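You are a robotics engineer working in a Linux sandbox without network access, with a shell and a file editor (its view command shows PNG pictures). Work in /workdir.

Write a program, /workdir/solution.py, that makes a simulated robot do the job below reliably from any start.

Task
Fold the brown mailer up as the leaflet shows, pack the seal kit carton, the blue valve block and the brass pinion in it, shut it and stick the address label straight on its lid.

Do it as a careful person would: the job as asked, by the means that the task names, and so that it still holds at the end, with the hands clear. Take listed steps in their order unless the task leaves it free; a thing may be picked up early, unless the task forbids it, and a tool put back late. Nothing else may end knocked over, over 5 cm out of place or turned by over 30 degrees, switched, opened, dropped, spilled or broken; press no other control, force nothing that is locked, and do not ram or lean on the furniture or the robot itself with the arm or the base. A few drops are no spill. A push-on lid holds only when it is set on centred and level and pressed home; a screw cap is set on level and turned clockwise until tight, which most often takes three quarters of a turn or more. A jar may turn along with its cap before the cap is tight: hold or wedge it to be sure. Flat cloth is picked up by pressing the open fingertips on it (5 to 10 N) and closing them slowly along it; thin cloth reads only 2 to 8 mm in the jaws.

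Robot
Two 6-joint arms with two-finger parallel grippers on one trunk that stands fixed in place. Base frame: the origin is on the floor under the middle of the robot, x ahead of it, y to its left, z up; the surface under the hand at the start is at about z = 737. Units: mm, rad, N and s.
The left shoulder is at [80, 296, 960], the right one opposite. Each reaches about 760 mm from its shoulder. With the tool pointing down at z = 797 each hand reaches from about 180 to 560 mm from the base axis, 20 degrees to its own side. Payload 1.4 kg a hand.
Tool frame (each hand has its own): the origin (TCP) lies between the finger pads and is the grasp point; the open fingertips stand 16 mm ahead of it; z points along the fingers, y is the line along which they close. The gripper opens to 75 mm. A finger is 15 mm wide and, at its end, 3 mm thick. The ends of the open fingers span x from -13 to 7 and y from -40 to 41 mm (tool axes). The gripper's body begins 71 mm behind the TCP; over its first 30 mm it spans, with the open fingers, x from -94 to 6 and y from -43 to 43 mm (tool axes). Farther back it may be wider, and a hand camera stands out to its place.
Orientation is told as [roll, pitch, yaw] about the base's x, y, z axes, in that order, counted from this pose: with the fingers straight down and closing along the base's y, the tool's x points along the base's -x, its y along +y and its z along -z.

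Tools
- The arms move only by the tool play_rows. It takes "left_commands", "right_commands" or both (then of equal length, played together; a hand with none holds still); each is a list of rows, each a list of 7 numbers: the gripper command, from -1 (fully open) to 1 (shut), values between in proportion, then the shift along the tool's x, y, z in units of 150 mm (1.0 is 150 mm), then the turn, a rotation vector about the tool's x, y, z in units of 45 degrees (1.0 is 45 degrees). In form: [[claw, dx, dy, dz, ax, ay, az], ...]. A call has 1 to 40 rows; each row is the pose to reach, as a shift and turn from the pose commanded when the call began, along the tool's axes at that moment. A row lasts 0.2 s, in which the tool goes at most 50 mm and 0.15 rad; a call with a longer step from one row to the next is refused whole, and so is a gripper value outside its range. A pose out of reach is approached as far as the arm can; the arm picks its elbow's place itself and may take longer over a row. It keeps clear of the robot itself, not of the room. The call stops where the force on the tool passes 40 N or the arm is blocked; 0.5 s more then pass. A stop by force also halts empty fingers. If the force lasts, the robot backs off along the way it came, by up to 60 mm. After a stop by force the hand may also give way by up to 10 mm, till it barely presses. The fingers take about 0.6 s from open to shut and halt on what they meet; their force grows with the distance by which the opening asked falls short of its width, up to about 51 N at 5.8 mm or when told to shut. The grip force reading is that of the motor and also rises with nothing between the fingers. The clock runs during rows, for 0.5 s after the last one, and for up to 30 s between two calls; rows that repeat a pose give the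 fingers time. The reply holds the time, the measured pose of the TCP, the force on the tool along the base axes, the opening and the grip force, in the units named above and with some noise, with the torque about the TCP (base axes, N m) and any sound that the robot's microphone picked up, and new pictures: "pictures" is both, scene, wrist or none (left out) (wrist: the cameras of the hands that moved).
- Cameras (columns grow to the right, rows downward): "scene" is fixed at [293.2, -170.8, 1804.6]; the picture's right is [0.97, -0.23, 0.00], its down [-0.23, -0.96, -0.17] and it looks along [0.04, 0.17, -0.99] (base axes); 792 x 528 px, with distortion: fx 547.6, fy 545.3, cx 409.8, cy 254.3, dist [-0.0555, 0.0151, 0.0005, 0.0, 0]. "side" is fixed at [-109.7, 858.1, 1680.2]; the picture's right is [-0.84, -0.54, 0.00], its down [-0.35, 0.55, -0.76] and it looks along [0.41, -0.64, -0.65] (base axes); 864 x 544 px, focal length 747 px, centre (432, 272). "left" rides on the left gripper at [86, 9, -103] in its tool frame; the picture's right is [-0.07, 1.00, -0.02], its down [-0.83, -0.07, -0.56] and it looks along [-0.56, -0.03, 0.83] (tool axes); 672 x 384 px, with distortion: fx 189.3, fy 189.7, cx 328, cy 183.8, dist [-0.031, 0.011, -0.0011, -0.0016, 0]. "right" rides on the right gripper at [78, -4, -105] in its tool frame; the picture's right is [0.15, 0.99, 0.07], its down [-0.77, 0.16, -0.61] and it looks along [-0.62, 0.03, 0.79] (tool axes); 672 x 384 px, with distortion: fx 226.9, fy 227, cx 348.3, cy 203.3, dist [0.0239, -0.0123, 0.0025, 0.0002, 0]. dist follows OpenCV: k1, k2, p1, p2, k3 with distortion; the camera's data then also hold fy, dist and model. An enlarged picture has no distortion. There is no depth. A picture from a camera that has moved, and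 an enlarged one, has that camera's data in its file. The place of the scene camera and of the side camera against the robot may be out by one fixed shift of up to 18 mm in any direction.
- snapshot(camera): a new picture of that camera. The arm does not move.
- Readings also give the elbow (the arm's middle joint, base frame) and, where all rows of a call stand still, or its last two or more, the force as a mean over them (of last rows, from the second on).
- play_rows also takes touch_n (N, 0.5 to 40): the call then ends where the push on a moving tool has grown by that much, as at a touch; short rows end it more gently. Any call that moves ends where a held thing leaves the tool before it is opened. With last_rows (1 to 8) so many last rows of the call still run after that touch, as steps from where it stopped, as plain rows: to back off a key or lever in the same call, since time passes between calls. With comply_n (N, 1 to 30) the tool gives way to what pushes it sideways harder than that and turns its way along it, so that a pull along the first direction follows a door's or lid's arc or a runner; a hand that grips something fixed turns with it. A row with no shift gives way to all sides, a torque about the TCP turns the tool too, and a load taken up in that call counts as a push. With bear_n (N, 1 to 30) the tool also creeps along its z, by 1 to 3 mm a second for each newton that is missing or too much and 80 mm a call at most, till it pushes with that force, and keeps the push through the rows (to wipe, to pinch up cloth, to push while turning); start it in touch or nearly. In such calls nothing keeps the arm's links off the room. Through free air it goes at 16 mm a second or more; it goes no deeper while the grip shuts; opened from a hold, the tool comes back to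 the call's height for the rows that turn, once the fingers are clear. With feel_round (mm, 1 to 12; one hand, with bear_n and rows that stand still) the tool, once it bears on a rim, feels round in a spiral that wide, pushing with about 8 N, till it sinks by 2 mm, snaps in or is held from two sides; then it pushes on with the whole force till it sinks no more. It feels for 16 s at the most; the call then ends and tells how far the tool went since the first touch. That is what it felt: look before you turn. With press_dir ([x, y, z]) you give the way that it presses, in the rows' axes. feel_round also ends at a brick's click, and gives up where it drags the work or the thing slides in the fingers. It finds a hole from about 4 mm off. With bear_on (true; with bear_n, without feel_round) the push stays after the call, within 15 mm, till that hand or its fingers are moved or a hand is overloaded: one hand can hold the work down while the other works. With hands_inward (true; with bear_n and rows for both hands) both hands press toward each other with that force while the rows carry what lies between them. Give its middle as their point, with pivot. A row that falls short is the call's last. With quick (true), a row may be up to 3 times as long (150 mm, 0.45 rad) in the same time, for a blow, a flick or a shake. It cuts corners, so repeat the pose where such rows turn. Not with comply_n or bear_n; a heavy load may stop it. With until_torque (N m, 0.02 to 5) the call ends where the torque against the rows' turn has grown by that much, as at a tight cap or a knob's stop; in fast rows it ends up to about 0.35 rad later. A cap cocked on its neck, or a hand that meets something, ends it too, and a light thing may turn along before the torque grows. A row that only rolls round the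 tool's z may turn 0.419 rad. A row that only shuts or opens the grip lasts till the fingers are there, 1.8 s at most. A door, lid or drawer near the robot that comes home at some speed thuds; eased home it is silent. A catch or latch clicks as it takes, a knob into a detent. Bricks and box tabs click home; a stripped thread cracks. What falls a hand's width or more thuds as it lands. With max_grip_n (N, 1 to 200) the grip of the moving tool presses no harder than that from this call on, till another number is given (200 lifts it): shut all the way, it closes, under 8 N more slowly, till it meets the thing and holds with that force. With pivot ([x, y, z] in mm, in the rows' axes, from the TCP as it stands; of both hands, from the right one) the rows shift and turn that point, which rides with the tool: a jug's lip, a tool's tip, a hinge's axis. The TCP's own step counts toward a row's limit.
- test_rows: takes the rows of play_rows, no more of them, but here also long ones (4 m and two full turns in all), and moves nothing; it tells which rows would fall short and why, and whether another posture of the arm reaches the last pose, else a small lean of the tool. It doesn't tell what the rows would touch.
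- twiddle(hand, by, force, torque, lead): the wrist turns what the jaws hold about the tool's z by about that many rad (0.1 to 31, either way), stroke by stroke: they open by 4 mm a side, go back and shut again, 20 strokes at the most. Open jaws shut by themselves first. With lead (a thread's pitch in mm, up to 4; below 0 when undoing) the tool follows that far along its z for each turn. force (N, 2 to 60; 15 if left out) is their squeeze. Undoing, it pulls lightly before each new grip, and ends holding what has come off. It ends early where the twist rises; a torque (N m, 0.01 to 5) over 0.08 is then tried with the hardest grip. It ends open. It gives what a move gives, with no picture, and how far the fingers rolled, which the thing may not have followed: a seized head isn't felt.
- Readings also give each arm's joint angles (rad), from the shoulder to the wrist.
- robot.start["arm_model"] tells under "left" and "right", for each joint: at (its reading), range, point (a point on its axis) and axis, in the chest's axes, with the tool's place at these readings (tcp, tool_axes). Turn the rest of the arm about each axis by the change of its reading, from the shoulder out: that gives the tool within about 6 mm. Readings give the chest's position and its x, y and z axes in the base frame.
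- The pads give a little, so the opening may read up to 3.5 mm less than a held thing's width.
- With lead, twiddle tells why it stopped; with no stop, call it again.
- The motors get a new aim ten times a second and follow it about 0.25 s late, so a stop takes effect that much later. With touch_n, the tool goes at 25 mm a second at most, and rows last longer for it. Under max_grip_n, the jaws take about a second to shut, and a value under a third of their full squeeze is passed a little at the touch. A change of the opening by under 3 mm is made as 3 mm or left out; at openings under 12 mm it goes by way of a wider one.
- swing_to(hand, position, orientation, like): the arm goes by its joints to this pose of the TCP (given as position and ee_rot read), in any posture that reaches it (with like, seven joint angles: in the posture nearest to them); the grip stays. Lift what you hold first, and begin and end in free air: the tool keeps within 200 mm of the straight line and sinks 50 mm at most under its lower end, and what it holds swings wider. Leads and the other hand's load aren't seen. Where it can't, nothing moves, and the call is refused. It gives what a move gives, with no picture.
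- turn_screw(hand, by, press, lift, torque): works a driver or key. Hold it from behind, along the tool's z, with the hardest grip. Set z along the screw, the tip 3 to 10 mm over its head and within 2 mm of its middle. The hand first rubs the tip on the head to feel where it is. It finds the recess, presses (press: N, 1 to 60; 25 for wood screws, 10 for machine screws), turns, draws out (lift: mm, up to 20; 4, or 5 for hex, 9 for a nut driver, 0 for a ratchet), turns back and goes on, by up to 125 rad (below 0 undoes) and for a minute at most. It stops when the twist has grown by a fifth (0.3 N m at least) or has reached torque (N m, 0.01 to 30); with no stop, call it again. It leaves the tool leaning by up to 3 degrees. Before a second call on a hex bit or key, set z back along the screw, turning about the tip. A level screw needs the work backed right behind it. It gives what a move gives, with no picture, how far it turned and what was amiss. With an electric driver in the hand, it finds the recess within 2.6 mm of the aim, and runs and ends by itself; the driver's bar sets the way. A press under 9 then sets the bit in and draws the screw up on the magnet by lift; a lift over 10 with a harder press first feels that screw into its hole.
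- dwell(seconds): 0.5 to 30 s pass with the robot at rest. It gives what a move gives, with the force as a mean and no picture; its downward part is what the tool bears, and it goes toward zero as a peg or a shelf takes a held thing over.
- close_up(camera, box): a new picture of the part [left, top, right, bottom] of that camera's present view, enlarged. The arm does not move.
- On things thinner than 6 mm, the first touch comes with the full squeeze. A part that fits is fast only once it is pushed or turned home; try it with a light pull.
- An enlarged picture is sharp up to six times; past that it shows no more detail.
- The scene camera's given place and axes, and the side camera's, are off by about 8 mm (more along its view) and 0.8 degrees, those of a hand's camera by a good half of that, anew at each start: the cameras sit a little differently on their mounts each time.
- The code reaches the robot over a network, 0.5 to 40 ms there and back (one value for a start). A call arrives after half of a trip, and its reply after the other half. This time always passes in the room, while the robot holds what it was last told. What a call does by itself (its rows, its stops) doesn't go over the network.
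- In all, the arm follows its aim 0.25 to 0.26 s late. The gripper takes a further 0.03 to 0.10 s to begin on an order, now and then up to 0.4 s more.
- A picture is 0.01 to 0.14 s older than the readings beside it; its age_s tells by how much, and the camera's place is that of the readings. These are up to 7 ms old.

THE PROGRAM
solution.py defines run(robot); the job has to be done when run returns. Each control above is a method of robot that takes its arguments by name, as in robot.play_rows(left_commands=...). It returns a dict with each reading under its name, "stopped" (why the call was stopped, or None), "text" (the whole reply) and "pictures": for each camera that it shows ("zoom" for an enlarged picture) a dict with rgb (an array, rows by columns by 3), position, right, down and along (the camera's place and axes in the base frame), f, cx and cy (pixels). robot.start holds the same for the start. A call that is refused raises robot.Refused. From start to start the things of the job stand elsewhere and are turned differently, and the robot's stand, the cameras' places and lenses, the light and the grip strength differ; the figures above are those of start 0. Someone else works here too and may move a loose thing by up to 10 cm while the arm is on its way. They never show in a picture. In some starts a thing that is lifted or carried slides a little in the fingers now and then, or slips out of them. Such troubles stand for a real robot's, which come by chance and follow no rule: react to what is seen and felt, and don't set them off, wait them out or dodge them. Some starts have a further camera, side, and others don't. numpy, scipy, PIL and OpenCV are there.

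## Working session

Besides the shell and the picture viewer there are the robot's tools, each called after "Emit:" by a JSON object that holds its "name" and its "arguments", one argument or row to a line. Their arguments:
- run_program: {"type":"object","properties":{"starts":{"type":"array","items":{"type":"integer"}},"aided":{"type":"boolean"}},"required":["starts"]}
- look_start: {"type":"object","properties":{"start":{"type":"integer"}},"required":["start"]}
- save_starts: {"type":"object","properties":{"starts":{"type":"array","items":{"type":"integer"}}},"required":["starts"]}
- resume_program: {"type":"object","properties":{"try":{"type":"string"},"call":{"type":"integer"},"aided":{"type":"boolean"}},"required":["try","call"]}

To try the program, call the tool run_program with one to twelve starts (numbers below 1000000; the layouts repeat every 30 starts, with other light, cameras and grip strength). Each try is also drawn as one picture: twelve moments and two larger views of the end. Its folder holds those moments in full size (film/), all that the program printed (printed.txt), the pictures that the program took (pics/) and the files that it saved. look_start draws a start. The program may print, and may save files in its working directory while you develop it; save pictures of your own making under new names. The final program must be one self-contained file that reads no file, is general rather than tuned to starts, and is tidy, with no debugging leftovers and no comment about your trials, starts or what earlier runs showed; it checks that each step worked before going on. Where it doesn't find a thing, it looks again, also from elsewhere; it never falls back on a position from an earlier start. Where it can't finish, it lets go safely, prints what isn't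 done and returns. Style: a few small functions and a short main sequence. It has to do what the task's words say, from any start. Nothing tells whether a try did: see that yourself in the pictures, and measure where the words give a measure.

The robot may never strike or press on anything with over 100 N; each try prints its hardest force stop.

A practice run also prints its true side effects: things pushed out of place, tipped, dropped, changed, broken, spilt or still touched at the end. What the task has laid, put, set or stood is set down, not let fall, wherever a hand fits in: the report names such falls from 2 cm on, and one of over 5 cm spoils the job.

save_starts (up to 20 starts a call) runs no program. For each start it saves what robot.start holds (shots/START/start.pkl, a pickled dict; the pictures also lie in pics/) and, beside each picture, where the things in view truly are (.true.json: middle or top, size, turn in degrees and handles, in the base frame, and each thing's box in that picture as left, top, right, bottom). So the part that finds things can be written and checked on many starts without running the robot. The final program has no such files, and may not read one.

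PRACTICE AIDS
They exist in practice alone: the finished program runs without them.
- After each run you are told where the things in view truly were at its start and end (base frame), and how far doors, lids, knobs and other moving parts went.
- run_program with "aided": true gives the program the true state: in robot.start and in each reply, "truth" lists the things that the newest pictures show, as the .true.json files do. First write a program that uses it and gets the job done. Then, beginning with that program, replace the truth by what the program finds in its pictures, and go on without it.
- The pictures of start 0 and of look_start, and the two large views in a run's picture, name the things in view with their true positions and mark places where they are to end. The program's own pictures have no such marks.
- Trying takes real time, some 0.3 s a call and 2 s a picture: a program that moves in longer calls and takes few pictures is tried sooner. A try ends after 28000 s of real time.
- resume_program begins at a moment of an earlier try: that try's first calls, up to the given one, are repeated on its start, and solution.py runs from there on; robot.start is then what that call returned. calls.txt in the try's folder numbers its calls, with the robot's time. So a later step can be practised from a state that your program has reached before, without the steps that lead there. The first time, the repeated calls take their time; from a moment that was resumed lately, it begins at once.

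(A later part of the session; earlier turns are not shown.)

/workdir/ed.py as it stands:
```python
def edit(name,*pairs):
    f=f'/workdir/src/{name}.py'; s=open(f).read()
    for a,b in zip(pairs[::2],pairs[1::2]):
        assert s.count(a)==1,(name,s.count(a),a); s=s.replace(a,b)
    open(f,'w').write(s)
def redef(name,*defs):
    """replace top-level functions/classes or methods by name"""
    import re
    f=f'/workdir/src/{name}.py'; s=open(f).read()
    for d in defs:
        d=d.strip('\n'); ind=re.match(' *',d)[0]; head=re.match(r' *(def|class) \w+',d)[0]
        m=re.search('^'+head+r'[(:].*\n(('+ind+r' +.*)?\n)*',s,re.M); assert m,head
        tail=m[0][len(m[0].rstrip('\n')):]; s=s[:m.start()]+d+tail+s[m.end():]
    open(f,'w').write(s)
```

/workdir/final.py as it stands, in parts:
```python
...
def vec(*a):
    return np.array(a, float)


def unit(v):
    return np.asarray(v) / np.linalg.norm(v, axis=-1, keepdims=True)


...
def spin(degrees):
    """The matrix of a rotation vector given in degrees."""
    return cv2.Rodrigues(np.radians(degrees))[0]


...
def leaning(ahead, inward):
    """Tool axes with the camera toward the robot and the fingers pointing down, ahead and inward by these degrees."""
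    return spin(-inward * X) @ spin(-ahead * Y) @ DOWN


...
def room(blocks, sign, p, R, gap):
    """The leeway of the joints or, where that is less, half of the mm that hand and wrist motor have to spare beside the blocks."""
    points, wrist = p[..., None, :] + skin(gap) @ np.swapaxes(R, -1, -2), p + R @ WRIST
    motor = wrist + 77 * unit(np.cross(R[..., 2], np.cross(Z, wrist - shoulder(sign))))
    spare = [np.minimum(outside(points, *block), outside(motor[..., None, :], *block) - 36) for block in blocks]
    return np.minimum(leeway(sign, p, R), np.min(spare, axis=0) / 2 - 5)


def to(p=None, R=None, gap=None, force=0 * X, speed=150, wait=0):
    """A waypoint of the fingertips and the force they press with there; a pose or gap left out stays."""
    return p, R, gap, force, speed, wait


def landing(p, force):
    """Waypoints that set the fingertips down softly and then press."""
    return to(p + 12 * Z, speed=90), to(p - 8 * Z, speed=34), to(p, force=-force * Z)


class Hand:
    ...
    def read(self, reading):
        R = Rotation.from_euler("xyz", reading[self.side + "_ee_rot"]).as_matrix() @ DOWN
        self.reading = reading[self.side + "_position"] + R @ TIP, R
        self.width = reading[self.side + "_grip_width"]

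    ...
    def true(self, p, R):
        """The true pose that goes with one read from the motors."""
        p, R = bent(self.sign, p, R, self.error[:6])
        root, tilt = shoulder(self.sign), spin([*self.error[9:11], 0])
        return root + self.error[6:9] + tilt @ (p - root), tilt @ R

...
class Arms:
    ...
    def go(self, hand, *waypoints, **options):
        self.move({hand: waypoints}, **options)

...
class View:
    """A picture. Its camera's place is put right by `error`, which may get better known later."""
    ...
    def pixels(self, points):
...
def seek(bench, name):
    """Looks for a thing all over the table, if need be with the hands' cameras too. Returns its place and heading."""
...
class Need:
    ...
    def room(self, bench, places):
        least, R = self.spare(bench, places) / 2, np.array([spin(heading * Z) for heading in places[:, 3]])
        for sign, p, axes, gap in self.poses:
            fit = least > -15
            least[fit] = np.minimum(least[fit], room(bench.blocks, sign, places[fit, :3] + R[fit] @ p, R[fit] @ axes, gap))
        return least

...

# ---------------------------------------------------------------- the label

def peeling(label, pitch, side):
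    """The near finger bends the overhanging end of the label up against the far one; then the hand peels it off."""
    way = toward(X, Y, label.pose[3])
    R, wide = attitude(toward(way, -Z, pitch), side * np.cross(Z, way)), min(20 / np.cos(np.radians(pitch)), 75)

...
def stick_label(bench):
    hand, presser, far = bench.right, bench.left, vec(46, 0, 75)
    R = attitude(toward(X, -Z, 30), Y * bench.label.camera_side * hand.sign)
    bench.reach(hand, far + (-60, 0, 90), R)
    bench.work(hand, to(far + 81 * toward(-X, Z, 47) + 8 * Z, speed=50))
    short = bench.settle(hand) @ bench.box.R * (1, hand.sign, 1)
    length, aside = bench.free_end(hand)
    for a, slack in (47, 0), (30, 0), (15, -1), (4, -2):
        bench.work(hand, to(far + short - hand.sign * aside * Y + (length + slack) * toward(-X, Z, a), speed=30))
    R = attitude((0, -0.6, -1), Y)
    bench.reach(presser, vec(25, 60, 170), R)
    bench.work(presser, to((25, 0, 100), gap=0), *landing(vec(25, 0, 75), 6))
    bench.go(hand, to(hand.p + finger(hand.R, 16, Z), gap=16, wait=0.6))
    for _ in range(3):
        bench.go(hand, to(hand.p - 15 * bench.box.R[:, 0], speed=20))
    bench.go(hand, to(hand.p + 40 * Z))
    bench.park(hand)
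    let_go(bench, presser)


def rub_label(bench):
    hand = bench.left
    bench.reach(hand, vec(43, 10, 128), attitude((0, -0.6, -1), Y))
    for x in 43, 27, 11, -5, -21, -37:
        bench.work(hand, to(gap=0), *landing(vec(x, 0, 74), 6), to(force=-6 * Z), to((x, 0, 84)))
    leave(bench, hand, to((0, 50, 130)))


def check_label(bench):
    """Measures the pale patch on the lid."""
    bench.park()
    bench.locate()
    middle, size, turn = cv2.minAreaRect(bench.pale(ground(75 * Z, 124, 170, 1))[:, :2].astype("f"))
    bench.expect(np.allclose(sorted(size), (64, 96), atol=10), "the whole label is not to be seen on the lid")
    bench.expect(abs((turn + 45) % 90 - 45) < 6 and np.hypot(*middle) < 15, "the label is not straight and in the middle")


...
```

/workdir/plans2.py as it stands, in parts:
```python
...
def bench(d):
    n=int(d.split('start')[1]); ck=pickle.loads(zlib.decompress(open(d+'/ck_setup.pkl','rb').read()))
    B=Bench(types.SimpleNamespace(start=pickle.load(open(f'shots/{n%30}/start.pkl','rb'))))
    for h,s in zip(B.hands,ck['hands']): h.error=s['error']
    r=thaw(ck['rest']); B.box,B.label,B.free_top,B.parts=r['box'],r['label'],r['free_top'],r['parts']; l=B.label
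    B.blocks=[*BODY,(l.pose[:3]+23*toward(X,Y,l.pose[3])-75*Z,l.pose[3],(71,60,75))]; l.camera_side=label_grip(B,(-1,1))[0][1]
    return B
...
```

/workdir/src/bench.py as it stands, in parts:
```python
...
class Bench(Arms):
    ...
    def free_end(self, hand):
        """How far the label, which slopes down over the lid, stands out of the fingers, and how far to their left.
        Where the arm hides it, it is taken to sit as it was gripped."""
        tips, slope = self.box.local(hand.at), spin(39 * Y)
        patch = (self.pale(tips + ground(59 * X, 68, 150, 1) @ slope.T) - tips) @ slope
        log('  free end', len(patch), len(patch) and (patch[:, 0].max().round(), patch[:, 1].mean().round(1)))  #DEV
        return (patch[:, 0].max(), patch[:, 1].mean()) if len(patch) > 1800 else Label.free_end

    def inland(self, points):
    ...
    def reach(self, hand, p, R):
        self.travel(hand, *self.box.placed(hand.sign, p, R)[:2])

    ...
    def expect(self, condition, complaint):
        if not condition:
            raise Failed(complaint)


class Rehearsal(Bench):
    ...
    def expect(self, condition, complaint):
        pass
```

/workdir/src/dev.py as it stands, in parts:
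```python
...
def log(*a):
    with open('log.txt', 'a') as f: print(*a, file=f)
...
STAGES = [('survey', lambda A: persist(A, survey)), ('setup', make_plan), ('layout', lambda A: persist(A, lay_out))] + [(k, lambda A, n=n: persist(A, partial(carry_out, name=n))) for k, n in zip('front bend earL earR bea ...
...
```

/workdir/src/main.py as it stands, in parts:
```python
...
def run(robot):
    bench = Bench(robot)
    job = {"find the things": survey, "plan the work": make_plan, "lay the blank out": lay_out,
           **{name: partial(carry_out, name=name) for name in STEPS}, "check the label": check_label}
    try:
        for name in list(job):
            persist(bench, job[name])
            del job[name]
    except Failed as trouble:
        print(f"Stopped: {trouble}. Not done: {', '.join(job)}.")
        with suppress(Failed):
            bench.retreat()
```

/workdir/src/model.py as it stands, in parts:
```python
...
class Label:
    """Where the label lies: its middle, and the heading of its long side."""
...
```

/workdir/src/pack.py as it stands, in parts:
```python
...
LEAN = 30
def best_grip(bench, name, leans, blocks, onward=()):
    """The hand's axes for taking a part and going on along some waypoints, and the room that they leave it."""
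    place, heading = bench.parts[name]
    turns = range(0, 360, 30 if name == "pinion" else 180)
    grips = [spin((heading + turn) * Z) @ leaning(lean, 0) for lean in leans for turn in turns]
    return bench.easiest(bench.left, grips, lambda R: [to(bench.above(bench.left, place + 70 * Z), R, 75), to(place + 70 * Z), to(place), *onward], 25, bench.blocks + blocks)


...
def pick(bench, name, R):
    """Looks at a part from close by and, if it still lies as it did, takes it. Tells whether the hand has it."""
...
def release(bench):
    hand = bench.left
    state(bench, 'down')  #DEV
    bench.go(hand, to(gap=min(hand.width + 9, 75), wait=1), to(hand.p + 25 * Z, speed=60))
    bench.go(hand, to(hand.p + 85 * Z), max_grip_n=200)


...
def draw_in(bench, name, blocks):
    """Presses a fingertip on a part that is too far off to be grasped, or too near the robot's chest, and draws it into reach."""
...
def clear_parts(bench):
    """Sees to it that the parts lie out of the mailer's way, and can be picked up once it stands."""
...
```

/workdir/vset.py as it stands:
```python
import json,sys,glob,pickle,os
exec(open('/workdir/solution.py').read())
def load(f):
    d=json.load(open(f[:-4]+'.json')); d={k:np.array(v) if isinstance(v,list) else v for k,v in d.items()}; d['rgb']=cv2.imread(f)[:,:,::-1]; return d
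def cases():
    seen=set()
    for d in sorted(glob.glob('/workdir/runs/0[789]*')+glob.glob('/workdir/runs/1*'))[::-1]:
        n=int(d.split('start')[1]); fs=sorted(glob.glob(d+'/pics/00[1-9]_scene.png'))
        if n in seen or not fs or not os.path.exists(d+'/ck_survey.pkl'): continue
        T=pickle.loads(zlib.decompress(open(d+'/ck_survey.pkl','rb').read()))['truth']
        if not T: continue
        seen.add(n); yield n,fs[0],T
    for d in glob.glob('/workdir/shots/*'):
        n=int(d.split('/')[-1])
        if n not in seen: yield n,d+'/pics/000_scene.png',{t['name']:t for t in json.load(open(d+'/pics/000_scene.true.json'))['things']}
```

```bash
cd /workdir && ./sm 098 170 | grep -v VERD; for n in 218 780007; do grep -h "free end\|pale\|VERD\|  cal " runs/098_start$n/log.txt | cut -c1-190; done; sed -n '/== layout/,/loc/p' runs/098_start217/log.txt | cut -c1-150 | head -16; for n in 218 780007; do ls runs/098_start$n/pics | grep zoom.png | tail -8 | tr '\n' ' '; echo; done;  ls runs/095_start221/pics | grep zoom.png | tail -7 | tr '\n' ' '
```

```text
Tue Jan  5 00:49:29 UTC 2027
# runs/098_start217: == end call 502, drags 2, lifts 6, presses 2
# runs/098_start218: == end call 479, drags 1, lifts 6, presses 2
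EXC Failed('the label is not straight and in the middle') check_label:1616
# runs/098_start222: == end call 444, drags 1, lifts 6, presses 2
NOTE 23 23 stopped in row 23 (left hand): the held thing left the tool; the commanded pose is now the measured one
# runs/098_start223: == end call 488, drags 3, lifts 6, presses 2
NOTE 5 11 stopped in row 5 (left hand): the held thing left the tool; the commanded pose is now the measured one
NOTE 13 13 stopped in row 13 (left hand): the held thing left the tool; the commanded pose is now the measured one
# runs/098_start224: == end call 517, drags 3, lifts 6, presses 2
NOTE 5 14 stopped in row 5 (left hand): the held thing left the tool; the commanded pose is now the measured one
# runs/098_start225: == end call 496, drags 3, lifts 6, presses 2
NOTE 8 9 stopped in row 8 (left hand): the held thing left the tool; the commanded pose is now the measured one
# runs/098_start226: == end call 504, drags 3, lifts 6, presses 2
# runs/098_start227: == end call 464, drags 1, lifts 6, presses 2
# runs/098_start228: == end call 498, drags 4, lifts 6, presses 2
# runs/098_start229: == end call 504, drags 2, lifts 6, presses 2
NOTE 20 22 right hand : row 20 (row 20: the arm can't take that pose from this posture; short by 21.0 mm and 0.017 rad)
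RETRY Failed('a pose was out of reach') lay_out:1642 make_room:958 drag:983
# runs/098_start230: == end call 498, drags 3, lifts 6, presses 2
# runs/098_start780007: == end call 497, drags 1, lifts 6, presses 2
EXC Failed('the label is not straight and in the middle') check_label:1616
  cal 3252 13 [356.5 207.9 744.2   4. ] [ 9.5 -8.1  4.7  0. ] [ 18.2 -13.7  -4.5  -0.1  -0.2   0.4] [-0.1 -0.   0.4 -0.6 -2.1 -6.3] [ 0.3 -1.  -0.2 -5.   0.7 -2.2]
  cal 3459 13 [381.8 187.1 741.2   9.1] [ 8.8 -4.9  1.7  0.1] [ 16.2 -10.9 -11.5  -0.2  -0.3   0.5] [ 0.2  0.1  0.6 -0.4 -2.3 -6.2] [-0.1 -0.6  0.4 -5.7  0.8 -2.6]
  free end 4199 (np.float64(92.0), np.float64(-2.1))
VERDICT label [-23.9   2.7  73.5] 1.0 2 lid [ 0.   0.  72.5] LIW=100 LLW=103 LWT=79 RIW=100 RLW=103 RWT=80
  pale [-19.    4.5] [65. 86.] 0.0
  cal 4146 13 [359.7 -34.1 733.1  -9.6] [-10.3   0.9   0.6   0.4] [  4.7 -12.1   0.1  -0.6  -0.1  -0. ] [ 0.4  0.4  1.3  1.6 -2.5  4.8] [ 0.3  0.4  1.1  1.1  0.3 -0.6]
  cal 4272 15 [354.4   5.6 735.9 -19.9] [-8.6 -0.4  3.4  0.1] [  4.3 -12.7   4.8  -0.7  -0.1  -0.1] [ 0.7  0.6  0.3  2.5 -2.8  5. ] [-0.   0.5  0.3  2.2  0.1 -0.7]
  free end 6586 (np.float64(92.0), np.float64(11.6))
VERDICT label [-10.6 -16.6  73.5] -1.0 2 lid [ 0.   0.  72.5] LIW=98 LLW=103 LWT=82 RIW=98 RLW=103 RWT=81
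  pale [-11.5 -18.6] [99. 64.] 2.3
== layout call 38
  pinion 0.37 n-1 [278. 296.] 32 err [-1.1 -8.1] -70
[grip] 87 l=(-136,318,2 e 0,0,-1 w34 F0.2,0.1,-1.3 N3) r=(-264,-556,226 e -2,-2,0 w75 F-0.2,-0.2,0.1 N3)
aside pinion [420. 400. 734.] 95.0
[down] 92 l=(-16,442,2 e 1,-1,-2 w34 F0.5,0.1,-1.3 N6) pinion=-15,445,8,45,0
  pinion 0.72 n1 [424. 400.] 8 err [ 2.4 -3.1] -27
  block 0.68 n-1 [353. 327.] 0 err [ 3.4 -1.6] -4
505_zoom.png 506_zoom.png 515_zoom.png 518_zoom.png 520_zoom.png 521_zoom.png 522_zoom.png 523_zoom.png 
513_zoom.png 528_zoom.png 529_zoom.png 539_zoom.png 542_zoom.png 543_zoom.png 544_zoom.png 545_zoom.png 
472_zoom.png 476_zoom.png 492_zoom.png 493_zoom.png 502_zoom.png 504_zoom.png 505_zoom.png 
```

```bash
cd /workdir && cat mk; python3 - <<'E'
exec(open('/workdir/ed.py').read())
edit('bench','''        Where the arm hides it, it is taken to sit as it was gripped."""''','''        Where it does not show against the lid, it is taken to sit as it was gripped."""''',
'''        return (patch[:, 0].max(), patch[:, 1].mean()) if len(patch) > 1800 else Label.free_end
''','''        shows = 1800 < len(patch) < 4100 and patch[:, 0].max() < 90
        return (patch[:, 0].max(), patch[:, 1].mean()) if shows else Label.free_end
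''')
E
cat > exp/near.py <<'E'
def put_near(A):
    for name,where,heading in ('pinion',(222,250),0),('block',(232,350),0):
        place,h=A.parts[name]; goal=vec(*where,place[2]); best=None
        for t in range(0,360,30 if name=='pinion' else 180):
            R=spin((h+t)*Z)@leaning(-12 if name=='pinion' else 0,0)
            r=min(room(A.blocks,1,place,R,75),room(A.blocks,1,place+130*Z,R,75))
            if r>8:
                for d in range(-90,91,15):
                    s=min(room(A.blocks,1,goal+u*Z,spin(d*Z)@R,45) for u in (0,50,110))
                    if best is None or s>best[0]: best=s,R,d
        log(name,best[0],best[2])
        if pick(A,name,best[1]):
            A.go(A.left,to(goal+30*Z+30*X,spin(best[2]*Z)@best[1]),to(goal,speed=60)); release(A)
        A.parts[name]=seek(A,name)
    for name in 'pinion','block':
        log('spare',best_grip(A,name,(LEAN,15,0,40,-12),[])[1]); draw_in(A,name,[]); A.parts[name]=seek(A,name)
    clear_parts(A)
STAGES[2:]=[('layout',put_near)]
E
./mk exp/near.py from=098_start217:layout
```

```text
#!/usr/bin/env python3
# mk exp.py [stop=STAGE] [from=RUN:STAGE]
import zlib,sys,os,base64,pickle
os.chdir('/workdir'); o=dict(a.split('=') for a in sys.argv[1:] if '=' in a); fs=[a for a in sys.argv[1:] if '=' not in a]
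s=''.join(open(f).read() for f in [f'src/{n}.py' for n in 'kin motion model vision bench find fold pack shut label main dev'.split() if os.path.exists(f'src/{n}.py')]+fs)
res=None
if 'from' in o:
    run,st=o['from'].split(':'); b=open(f'runs/{run}/ck_{st}.pkl','rb').read(); res=(o.get('as',st),base64.b64encode(b).decode()); print('resume',run,'call',pickle.loads(zlib.decompress(b))['call'])
s+=f'\nRESUME={res!r}\nSTOP={o.get("stop")!r}\n'
open('solution.py','w').write(s); compile(s,'solution.py','exec'); os.system('date')
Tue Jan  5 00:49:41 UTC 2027
resume 098_start217 call 38
```

Emit:
{"name": "resume_program", "arguments": {
  "try": "098_start217",
  "call": 38,
  "aided": true
}}

```text
start 217: the program ran to its end; ended at 198 s after 79 calls; force stops 0; side effects: none; picture: runs/099_start217/film.png
truly, at the start (base frame, mm): brown mailer middle [370.0, -35.0, 734.0], turned -100.0 degrees; seal kit carton middle [682.0, 190.0, 741.0], turned -86.0 degrees; brown mailer inside top [374.0, -36.0, 736.0], turned -100.0 degrees; blue valve block middle [361.0, 331.0, 740.0], turned 4.0 degrees; brass pinion middle [291.0, 307.0, 741.0], turned 102.0 degrees; address label middle [365.0, -475.0, 808.0], turned -114.0 degrees; brown mailer left inner wall middle [408.0, 186.0, 734.0], turned to 0.0 degrees (shut 90.0, open 0.0); brown mailer left wall top middle [402.0, 147.0, 734.0], turned to 0.0 degrees (shut 90.0, open 0.0); brown mailer front wall middle [269.0, -17.0, 734.0], turned to 0.0 degrees (shut 90.0, open 0.0); brown mailer left outer wall middle [395.0, 108.0, 734.0], turned to 0.0 degrees (shut 90.0, open 0.0); brown mailer left front ear middle [293.0, 115.0, 734.0], turned to -0.0 degrees (shut 90.0, open 0.0);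 brown mailer right outer wall middle [345.0, -178.0, 734.0], turned to -0.0 degrees (shut 90.0, open 0.0); brown mailer right front ear middle [246.0, -151.0, 734.0], turned to -0.0 degrees (shut 90.0, open 0.0); brown mailer right wall top middle [338.0, -217.0, 734.0], turned to 0.0 degrees (shut 90.0, open 0.0); brown mailer back wall middle [471.0, -53.0, 734.0], turned to -0.0 degrees (shut 90.0, open 0.0); brown mailer right back ear middle [447.0, -186.0, 734.0], turned to 0.0 degrees (shut 90.0, open 0.0)
truly, at the end (base frame, mm): brown mailer middle [370.0, -35.0, 734.0], turned -100.0 degrees; seal kit carton middle [434.0, 496.0, 741.0], turned 27.0 degrees; brown mailer inside top [374.0, -36.0, 736.0], turned -100.0 degrees; blue valve block middle [360.0, 419.0, 740.0], turned -73.0 degrees; brass pinion middle [448.0, 404.0, 741.0], turned 141.0 degrees; address label middle [365.0, -475.0, 808.0], turned -114.0 degrees; label feeder middle [397.0, -489.0, 770.0], turned -114.0 degrees
truly, parts that move: brown mailer left inner wall turns from 90 (shut) to 0 (open) degrees: 0 at the start, 0 to 0 on the way, 0 at the end; brown mailer left wall top turns from 90 (shut) to 0 (open) degrees: 0 at the start, 0 to 0 on the way, 0 at the end; brown mailer front wall turns from 90 (shut) to 0 (open) degrees: 0 at the start, 0 to 0 on the way, 0 at the end; brown mailer left outer wall turns from 90 (shut) to 0 (open) degrees: 0 at the start, 0 to 0 on the way, 0 at the end; brown mailer left front ear turns from 90 (shut) to 0 (open) degrees: -0 at the start, -0 to -0 on the way, -0 at the end; brown mailer right outer wall turns from 90 (shut) to 0 (open) degrees: -0 at the start, -0 to -0 on the way, -0 at the end; brown mailer right front ear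 turns from 90 (shut) to 0 (open) degrees: -0 at the start, -0 to -0 on the way, -0 at the end; brown mailer right wall top turns from 90 (shut) to 0 (open) degrees: 0 at the start, 0 to 0 on the way, 0 at the end
```

```bash
cd /workdir && d=$(ls -dt runs/* | head -1); echo $d; cut -c1-200 $d/log.txt
```

```text
runs/099_start217
== layout call 38
pinion 8.573538945179237 75
  pinion 0.64 n-1 [279. 304.] 18 err [-0.6 -0.6] -84
[grip] 57 l=(-137,322,1 e 1,0,-0 w34 F-0.0,0.0,0.2 N0) r=(-264,-554,224 e -1,-3,2 w75 F-0.1,-0.2,1.2 N2) box=370,-35,734,-10,0
[down] 62 l=(-183,261,1 e -1,-2,-1 w34 F0.3,-1.8,-3.9 N3) pinion=-182,262,8,186,1
  pinion 0.72 n1 [227. 252.] 0 err [ 2.4 -0.6] 4
block 10.140122849005436 -75
  block 0.70 n-1 [353. 328.] 0 err [ 3.4 -1.1] -4
[grip] 82 l=(-68,358,2 e -1,-0,-1 w29 F-0.1,0.1,-0.6 N2) block=-73,360,8,10,0
[down] 86 l=(-189,359,2 e -3,0,-2 w29 F0.2,1.8,-6.2 N6) block=-189,363,8,-64,0
  block 0.88 n1 [239. 350.] 106 err [ 4.4 -2.1] -1
spare 6.2898086630961245
[press] 102 l=(-185,259,17 e -1,-2,-1 w0 F-0.1,-0.5,-6.7 N7)
[drawn] 106 l=(-82,345,16 e 9,7,-2 w0 F0.9,1.2,-4.5 N11) pinion=-82,346,8,186,0
  pinion 0.75 n1 [342. 316.] 20 err [ 2.4 -1.1] 24
spare 8.464581314114497
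[press] 120 l=(-189,357,15 e -2,-0,1 w0 F0.0,0.4,-4.2 N5) pinion=-80,345,8,186,0
[drawn] 123 l=(-87,443,15 e 9,8,-1 w0 F0.8,1.2,-4.3 N9) block=-91,446,8,-63,0
  block 0.87 n1 [351. 413.] 104 err [ 2.4 -3.6] -3
  pinion 0.73 n-1 [339. 315.] -6 err [-0.6 -1.6] -2
[grip] 143 l=(-79,345,4 e 0,-1,-3 w35 F1.8,1.2,-4.7 N3) block=-89,445,8,-63,0
aside pinion [440. 400. 734.] 85.0
[down] 146 l=(4,445,4 e 1,0,-4 w35 F2.4,1.2,-4.7 N6) pinion=1,446,8,151,1
  pinion 0.71 n1 [438. 400.] 4 err [ 1.4 -2.1] 43
[press] 162 l=(278,272,15 e 0,2,1 w0 F-0.5,0.4,-4.6 N10) carton=270,276,8,-76,0
[drawn] 165 l=(135,274,15 e -5,2,-1 w0 F-2.5,-0.3,-2.8 N4) carton=130,280,8,-76,0
  carton 0.61 n1 [538. 214.] -86 err [ 2.4 -3.1] 0
  carton 0.65 n-1 [541. 210.] -86 err [ 5.4 -7.1] 0
[grip] 186 l=(137,278,5 e -2,-2,-4 w48 F0.3,-0.5,-1.3 N3) carton=134,282,8,-76,0
aside carton [420. 490. 734.] 87.0
[down] 192 l=(-28,532,7 e -4,-2,-7 w48 F3.1,2.6,-5.5 N4) carton=-29,534,10,37,0
  carton 0.64 n1 [423. 490.] 28 err [ 0.4 -3.1] 1
[layout done] 198 l=(-453,506,223 e -0,0,3 w57 F0.2,0.2,1.9 N3)
```

```bash
cd /workdir && cat > t12.py <<'E'
exec(open('vset.py').read())
ims=[]
for d in sorted(glob.glob('shots/*'),key=lambda d:-int(d[6:])):
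    for cam in 'scene','side':
        p=load(f'{d}/pics/000_{cam}.png'); im=p['rgb']; v=View(p,np.zeros(6))
        if p['position'][0]>420 or abs(p['position'][1])>700: continue
        g=im.min(2); u=v.pixels(vec(760,100,830)); m=(g>np.percentile(g,99)*.82).astype(np.uint8)
        cs=[c for c in cv2.findContours(m,cv2.RETR_EXTERNAL,cv2.CHAIN_APPROX_SIMPLE)[0] if cv2.contourArea(c)>15000]
        for c in cs:
            q=cv2.approxPolyDP(cv2.convexHull(c),8,True)[:,0].astype('f')
            if len(q)!=4 or q.min()<2 or cv2.contourArea(q)>60000: continue
            up=unit(v.pixels(vec(800,100,900))-u); right=unit(v.pixels(vec(760,0,830))-u); e=q-q.mean(0)
            q=q[np.argsort(np.arctan2(-e@up,e@right))]
            ims.append((cv2.contourArea(q),d,cv2.warpPerspective(np.ascontiguousarray(im),cv2.getPerspectiveTransform(q,np.float32([[0,0],[330,0],[330,260],[0,260]])),(330,260),flags=cv2.INTER_CUBIC)))
ims.sort(key=lambda t:-t[0]); print(len(ims)); sel=ims[:15]; print([s[1][6:] for s in sel])
cv2.imwrite('pics/m.png',np.vstack([np.hstack([s[2] for s in sel[i:i+5]]) for i in (0,5,10)])[:,:,::-1])
E
python3 t12.py
```

```text
27
['13', '121', '53', '129', '331', '55', '12026', '127', '9', '46', '858', '1010', '131', '53', '27']
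```

View /workdir/pics/m.png

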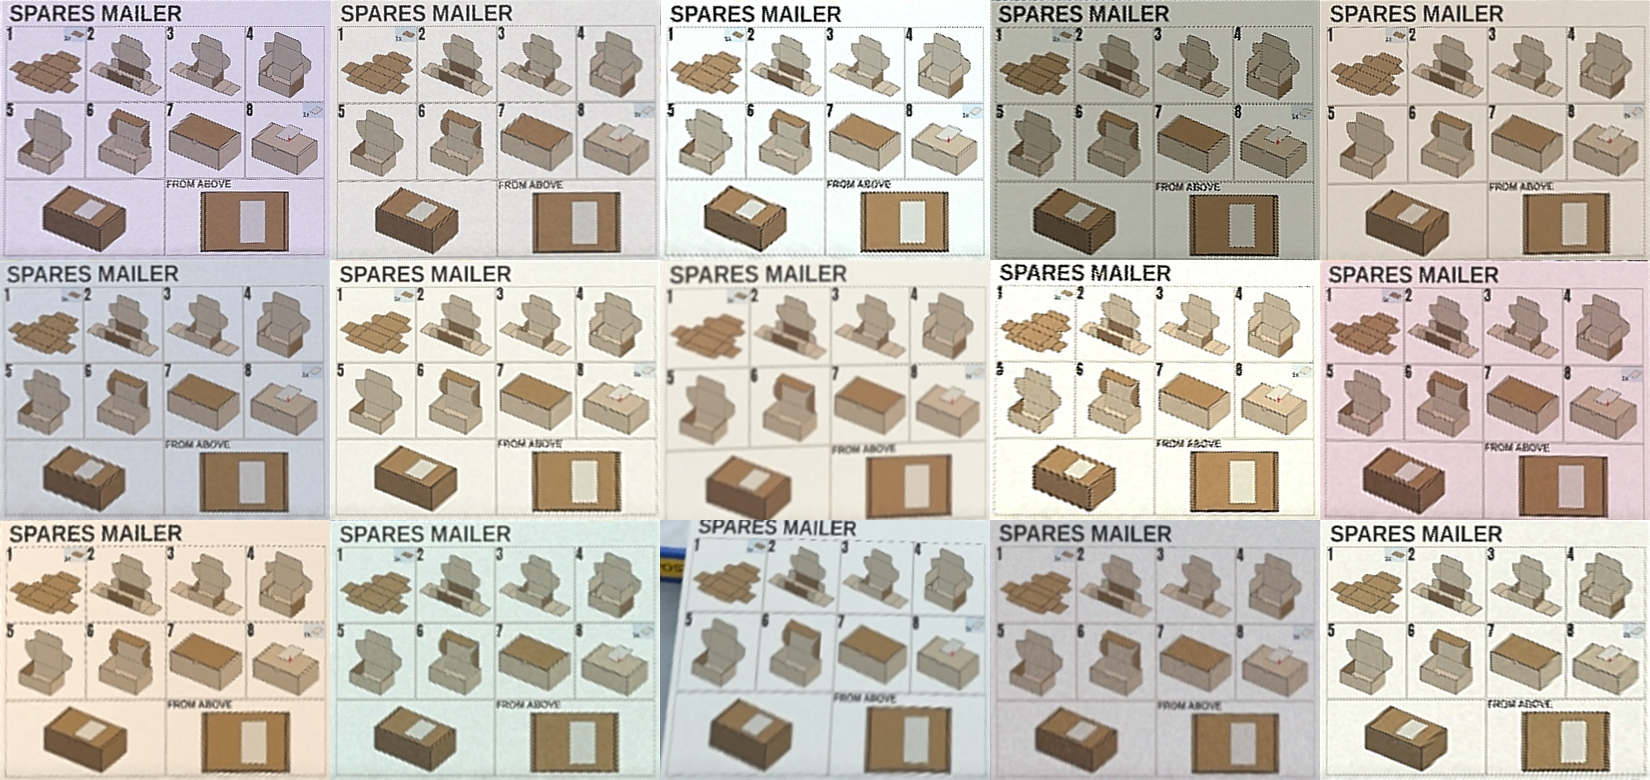

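```bash
cd /workdir && cat >> t12.py <<'E'
acc=np.mean([s[2]/np.median(s[2].reshape(-1,3),0) for s in sel if s[1][6:] not in('131','127')],0)
big=cv2.resize((acc*225).clip(0,255).astype(np.uint8)[100:],None,fx=3.6,fy=3.6,interpolation=cv2.INTER_CUBIC)[:,:,::-1]
f=cv2.imread('runs/098_start230/film.png')[600:,:640]; f=cv2.resize(f,(big.shape[1],int(400*big.shape[1]/640)),interpolation=cv2.INTER_CUBIC)
cv2.imwrite('pics/m.png',np.vstack([big,f]))
E
python3 t12.py; python3 -c "
import json;d=json.load(open('/workdir/shots/300/pics/000_scene.true.json'));print([k for k in d]);print([t for t in d['things'] if 'label' in t['name'] or 'goal' in str(t)])"
```

```text
27
['13', '121', '53', '129', '331', '55', '12026', '127', '9', '46', '858', '1010', '131', '53', '27']
['time_s', 'things']
[{'name': 'address label', 'centre': [371.0, -345.0, 812.0], 'size': [64.0, 96.0, 0.0], 'yaw': -84.0, 'tilt': 0, 'foot_top_z': [811.0, 813.0], 'box': [459, 426, 531, 495]}, {'name': 'label feeder', 'centre': [406.0, -342.0, 775.0], 'size': [120.0, 118.0, 75.0], 'yaw': -84.0, 'tilt': 0, 'foot_top_z': [737.0, 812.0], 'box': [461, 397, 564, 499]}]
```

View /workdir/pics/m.png

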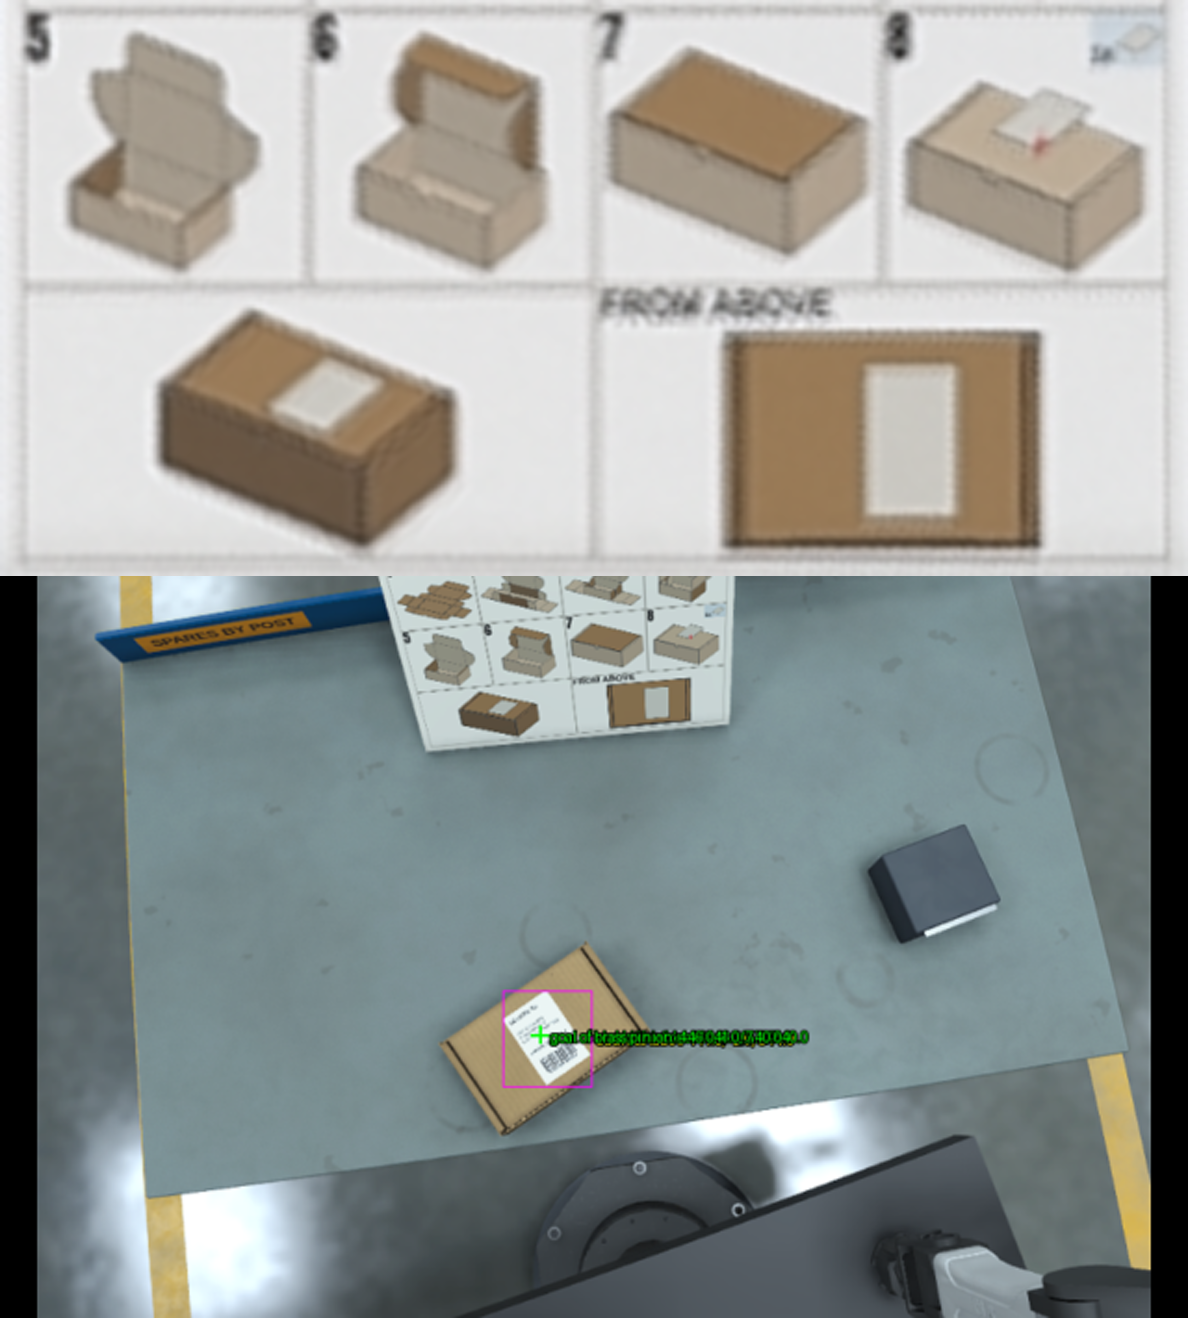

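```bash
cd /workdir && export OMP_NUM_THREADS=1 OPENBLAS_NUM_THREADS=1; cat plans2.py | head -30; grep -c "shows = 1800" src/bench.py; python3 - <<'E'
exec(open('/workdir/ed.py').read())
edit('label','''# ---------------------------------------------------------------- the label

''','''# ---------------------------------------------------------------- the label

OFF_MIDDLE = 19  # how far to the right of the lid's middle the leaflet shows the label


''','bench.right, bench.left, vec(46, 0, 75)','bench.right, bench.left, vec(46, OFF_MIDDLE, 75)',
'bench.reach(presser, vec(25, 60, 170), R)','bench.reach(presser, vec(25, 45, 170), R)',
'to((25, 0, 100), gap=0), *landing(vec(25, 0, 75), 6))','to((25, -OFF_MIDDLE, 100), gap=0), *landing(vec(25, -OFF_MIDDLE, 75), 6))',
'vec(43, 10, 128)','vec(43, -10, 128)',
'*landing(vec(x, 0, 74), 6), to(force=-6 * Z), to((x, 0, 84)))','*landing(vec(x, -OFF_MIDDLE, 74), 6), to(force=-6 * Z), to((x, -OFF_MIDDLE, 84)))',
'''    bench.expect(abs((turn + 45) % 90 - 45) < 6 and np.hypot(*middle) < 15, "the label is not straight and in the middle")''',
'''    bench.expect(abs((turn + 45) % 90 - 45) < 6 and np.hypot(middle[0], middle[1] + OFF_MIDDLE) < 15, "the label is askew or out of place")''')
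edit('main','    except Failed as trouble:','    except Exception as trouble:')
E
./mk
```

```text
"""plans2.py [layouts]: plan again from the latest real survey of each layout (needs ./mk)"""
import sys,glob,types,os
exec(open('solution.py').read().replace(os.environ.get('OLD','@@'),os.environ.get('NEW','')))
def log(*a): OUT.append(' '.join(map(str,a)))
def bench(d):
    n=int(d.split('start')[1]); ck=pickle.loads(zlib.decompress(open(d+'/ck_setup.pkl','rb').read()))
    B=Bench(types.SimpleNamespace(start=pickle.load(open(f'shots/{n%30}/start.pkl','rb'))))
    for h,s in zip(B.hands,ck['hands']): h.error=s['error']
    r=thaw(ck['rest']); B.box,B.label,B.free_top,B.parts=r['box'],r['label'],r['free_top'],r['parts']; l=B.label
    B.blocks=[*BODY,(l.pose[:3]+23*toward(X,Y,l.pose[3])-75*Z,l.pose[3],(71,60,75))]; l.camera_side=label_grip(B,(-1,1))[0][1]
    return B
def latest(n): return [d for d in sorted(glob.glob('runs/0[789]*')+glob.glob('runs/1*')) if int(d.split('start')[1])%30==n and os.path.exists(d+'/ck_setup.pkl')][-1]
def one(n):
    global OUT; OUT=[]; B=bench(latest(n)); make_plan(B); return f'{n} L{label_grip(B,(-1,1))[1]:.0f} '+OUT[-1][5:]
if __name__=='__main__':
    from multiprocessing import Pool
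    for s in Pool(2).imap(one,list(map(int,sys.argv[1:])) or range(30)): print(s,flush=True)
1
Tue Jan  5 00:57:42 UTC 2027
```

```bash
cd /workdir && export OMP_NUM_THREADS=1 OPENBLAS_NUM_THREADS=1; L="2 3 6 8 9 12 13 16 21 25"; python3 plans2.py $L | awk '{print $1, $(NF-4),$(NF-3),$(NF-2),$(NF-1),$NF}' > /tmp/p1; OLD='OFF_MIDDLE = 19' NEW='OFF_MIDDLE = 0' python3 plans2.py $L | awk '{print $1, $(NF-4),$(NF-3),$(NF-2),$(NF-1),$NF}' > /tmp/p0; paste /tmp/p0 /tmp/p1
```

```text
Still running in the background as job /tmp/bash_jobs.1000/e4a296038d84 (pid 5952).
```

```bash
cat /tmp/bash_jobs.1000/e4a296038d84/stdout /tmp/bash_jobs.1000/e4a296038d84/stderr
```

```text
2 40 8 (440,40,15) 5 30	2 42 9 (450,0,10) 6 21
3 35 (420,-20,-5) 8 12 19	3 35 (420,-20,-5) 8 12 19
6 37 39 9 13 21	6 37 39 9 13 21
8 25 25 8 8 25	8 25 25 8 8 25
9 38 6 (450,20,15) 8 30	9 31 9 (450,-20,10) 8 17
12 28 28 9 13 22	12 28 28 9 13 22
13 34 9 (450,-20,10) 6 18	13 42 8 (440,40,15) 8 31
16 39 8 (420,40,20) 7 15	16 39 8 (450,20,15) 8 28
21 37 37 7 13 26	21 37 37 7 13 26
25 39 9 (430,20,15) 6 25	25 39 9 (420,20,15) 7 20
```

```bash
cd /workdir && cp -r src old/src_100 && ./mkfinal && python3 -m pyflakes solution.py 2>&1 | head; grep -n "truth\|DEV\|open(\|print(" solution.py; python3 - <<'E'
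import ast,re
s=open('/workdir/solution.py').read(); t=ast.parse(s)
names=[n.name for n in ast.walk(t) if isinstance(n,(ast.FunctionDef,ast.ClassDef))]+[x.id for n in t.body if isinstance(n,ast.Assign) for x in ast.walk(n.targets[0]) if isinstance(x,ast.Name)]
print('unused:',[n for n in names if len(re.findall(r'\b'+n+r'\b',s))<2])
E
```

```text
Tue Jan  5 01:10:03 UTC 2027
1619 lines; longest 174
python3.13: No module named pyflakes
1617:        print(f"Stopped: {trouble}. Not done: {', '.join(job)}.")
unused: ['run', '__call__']
```

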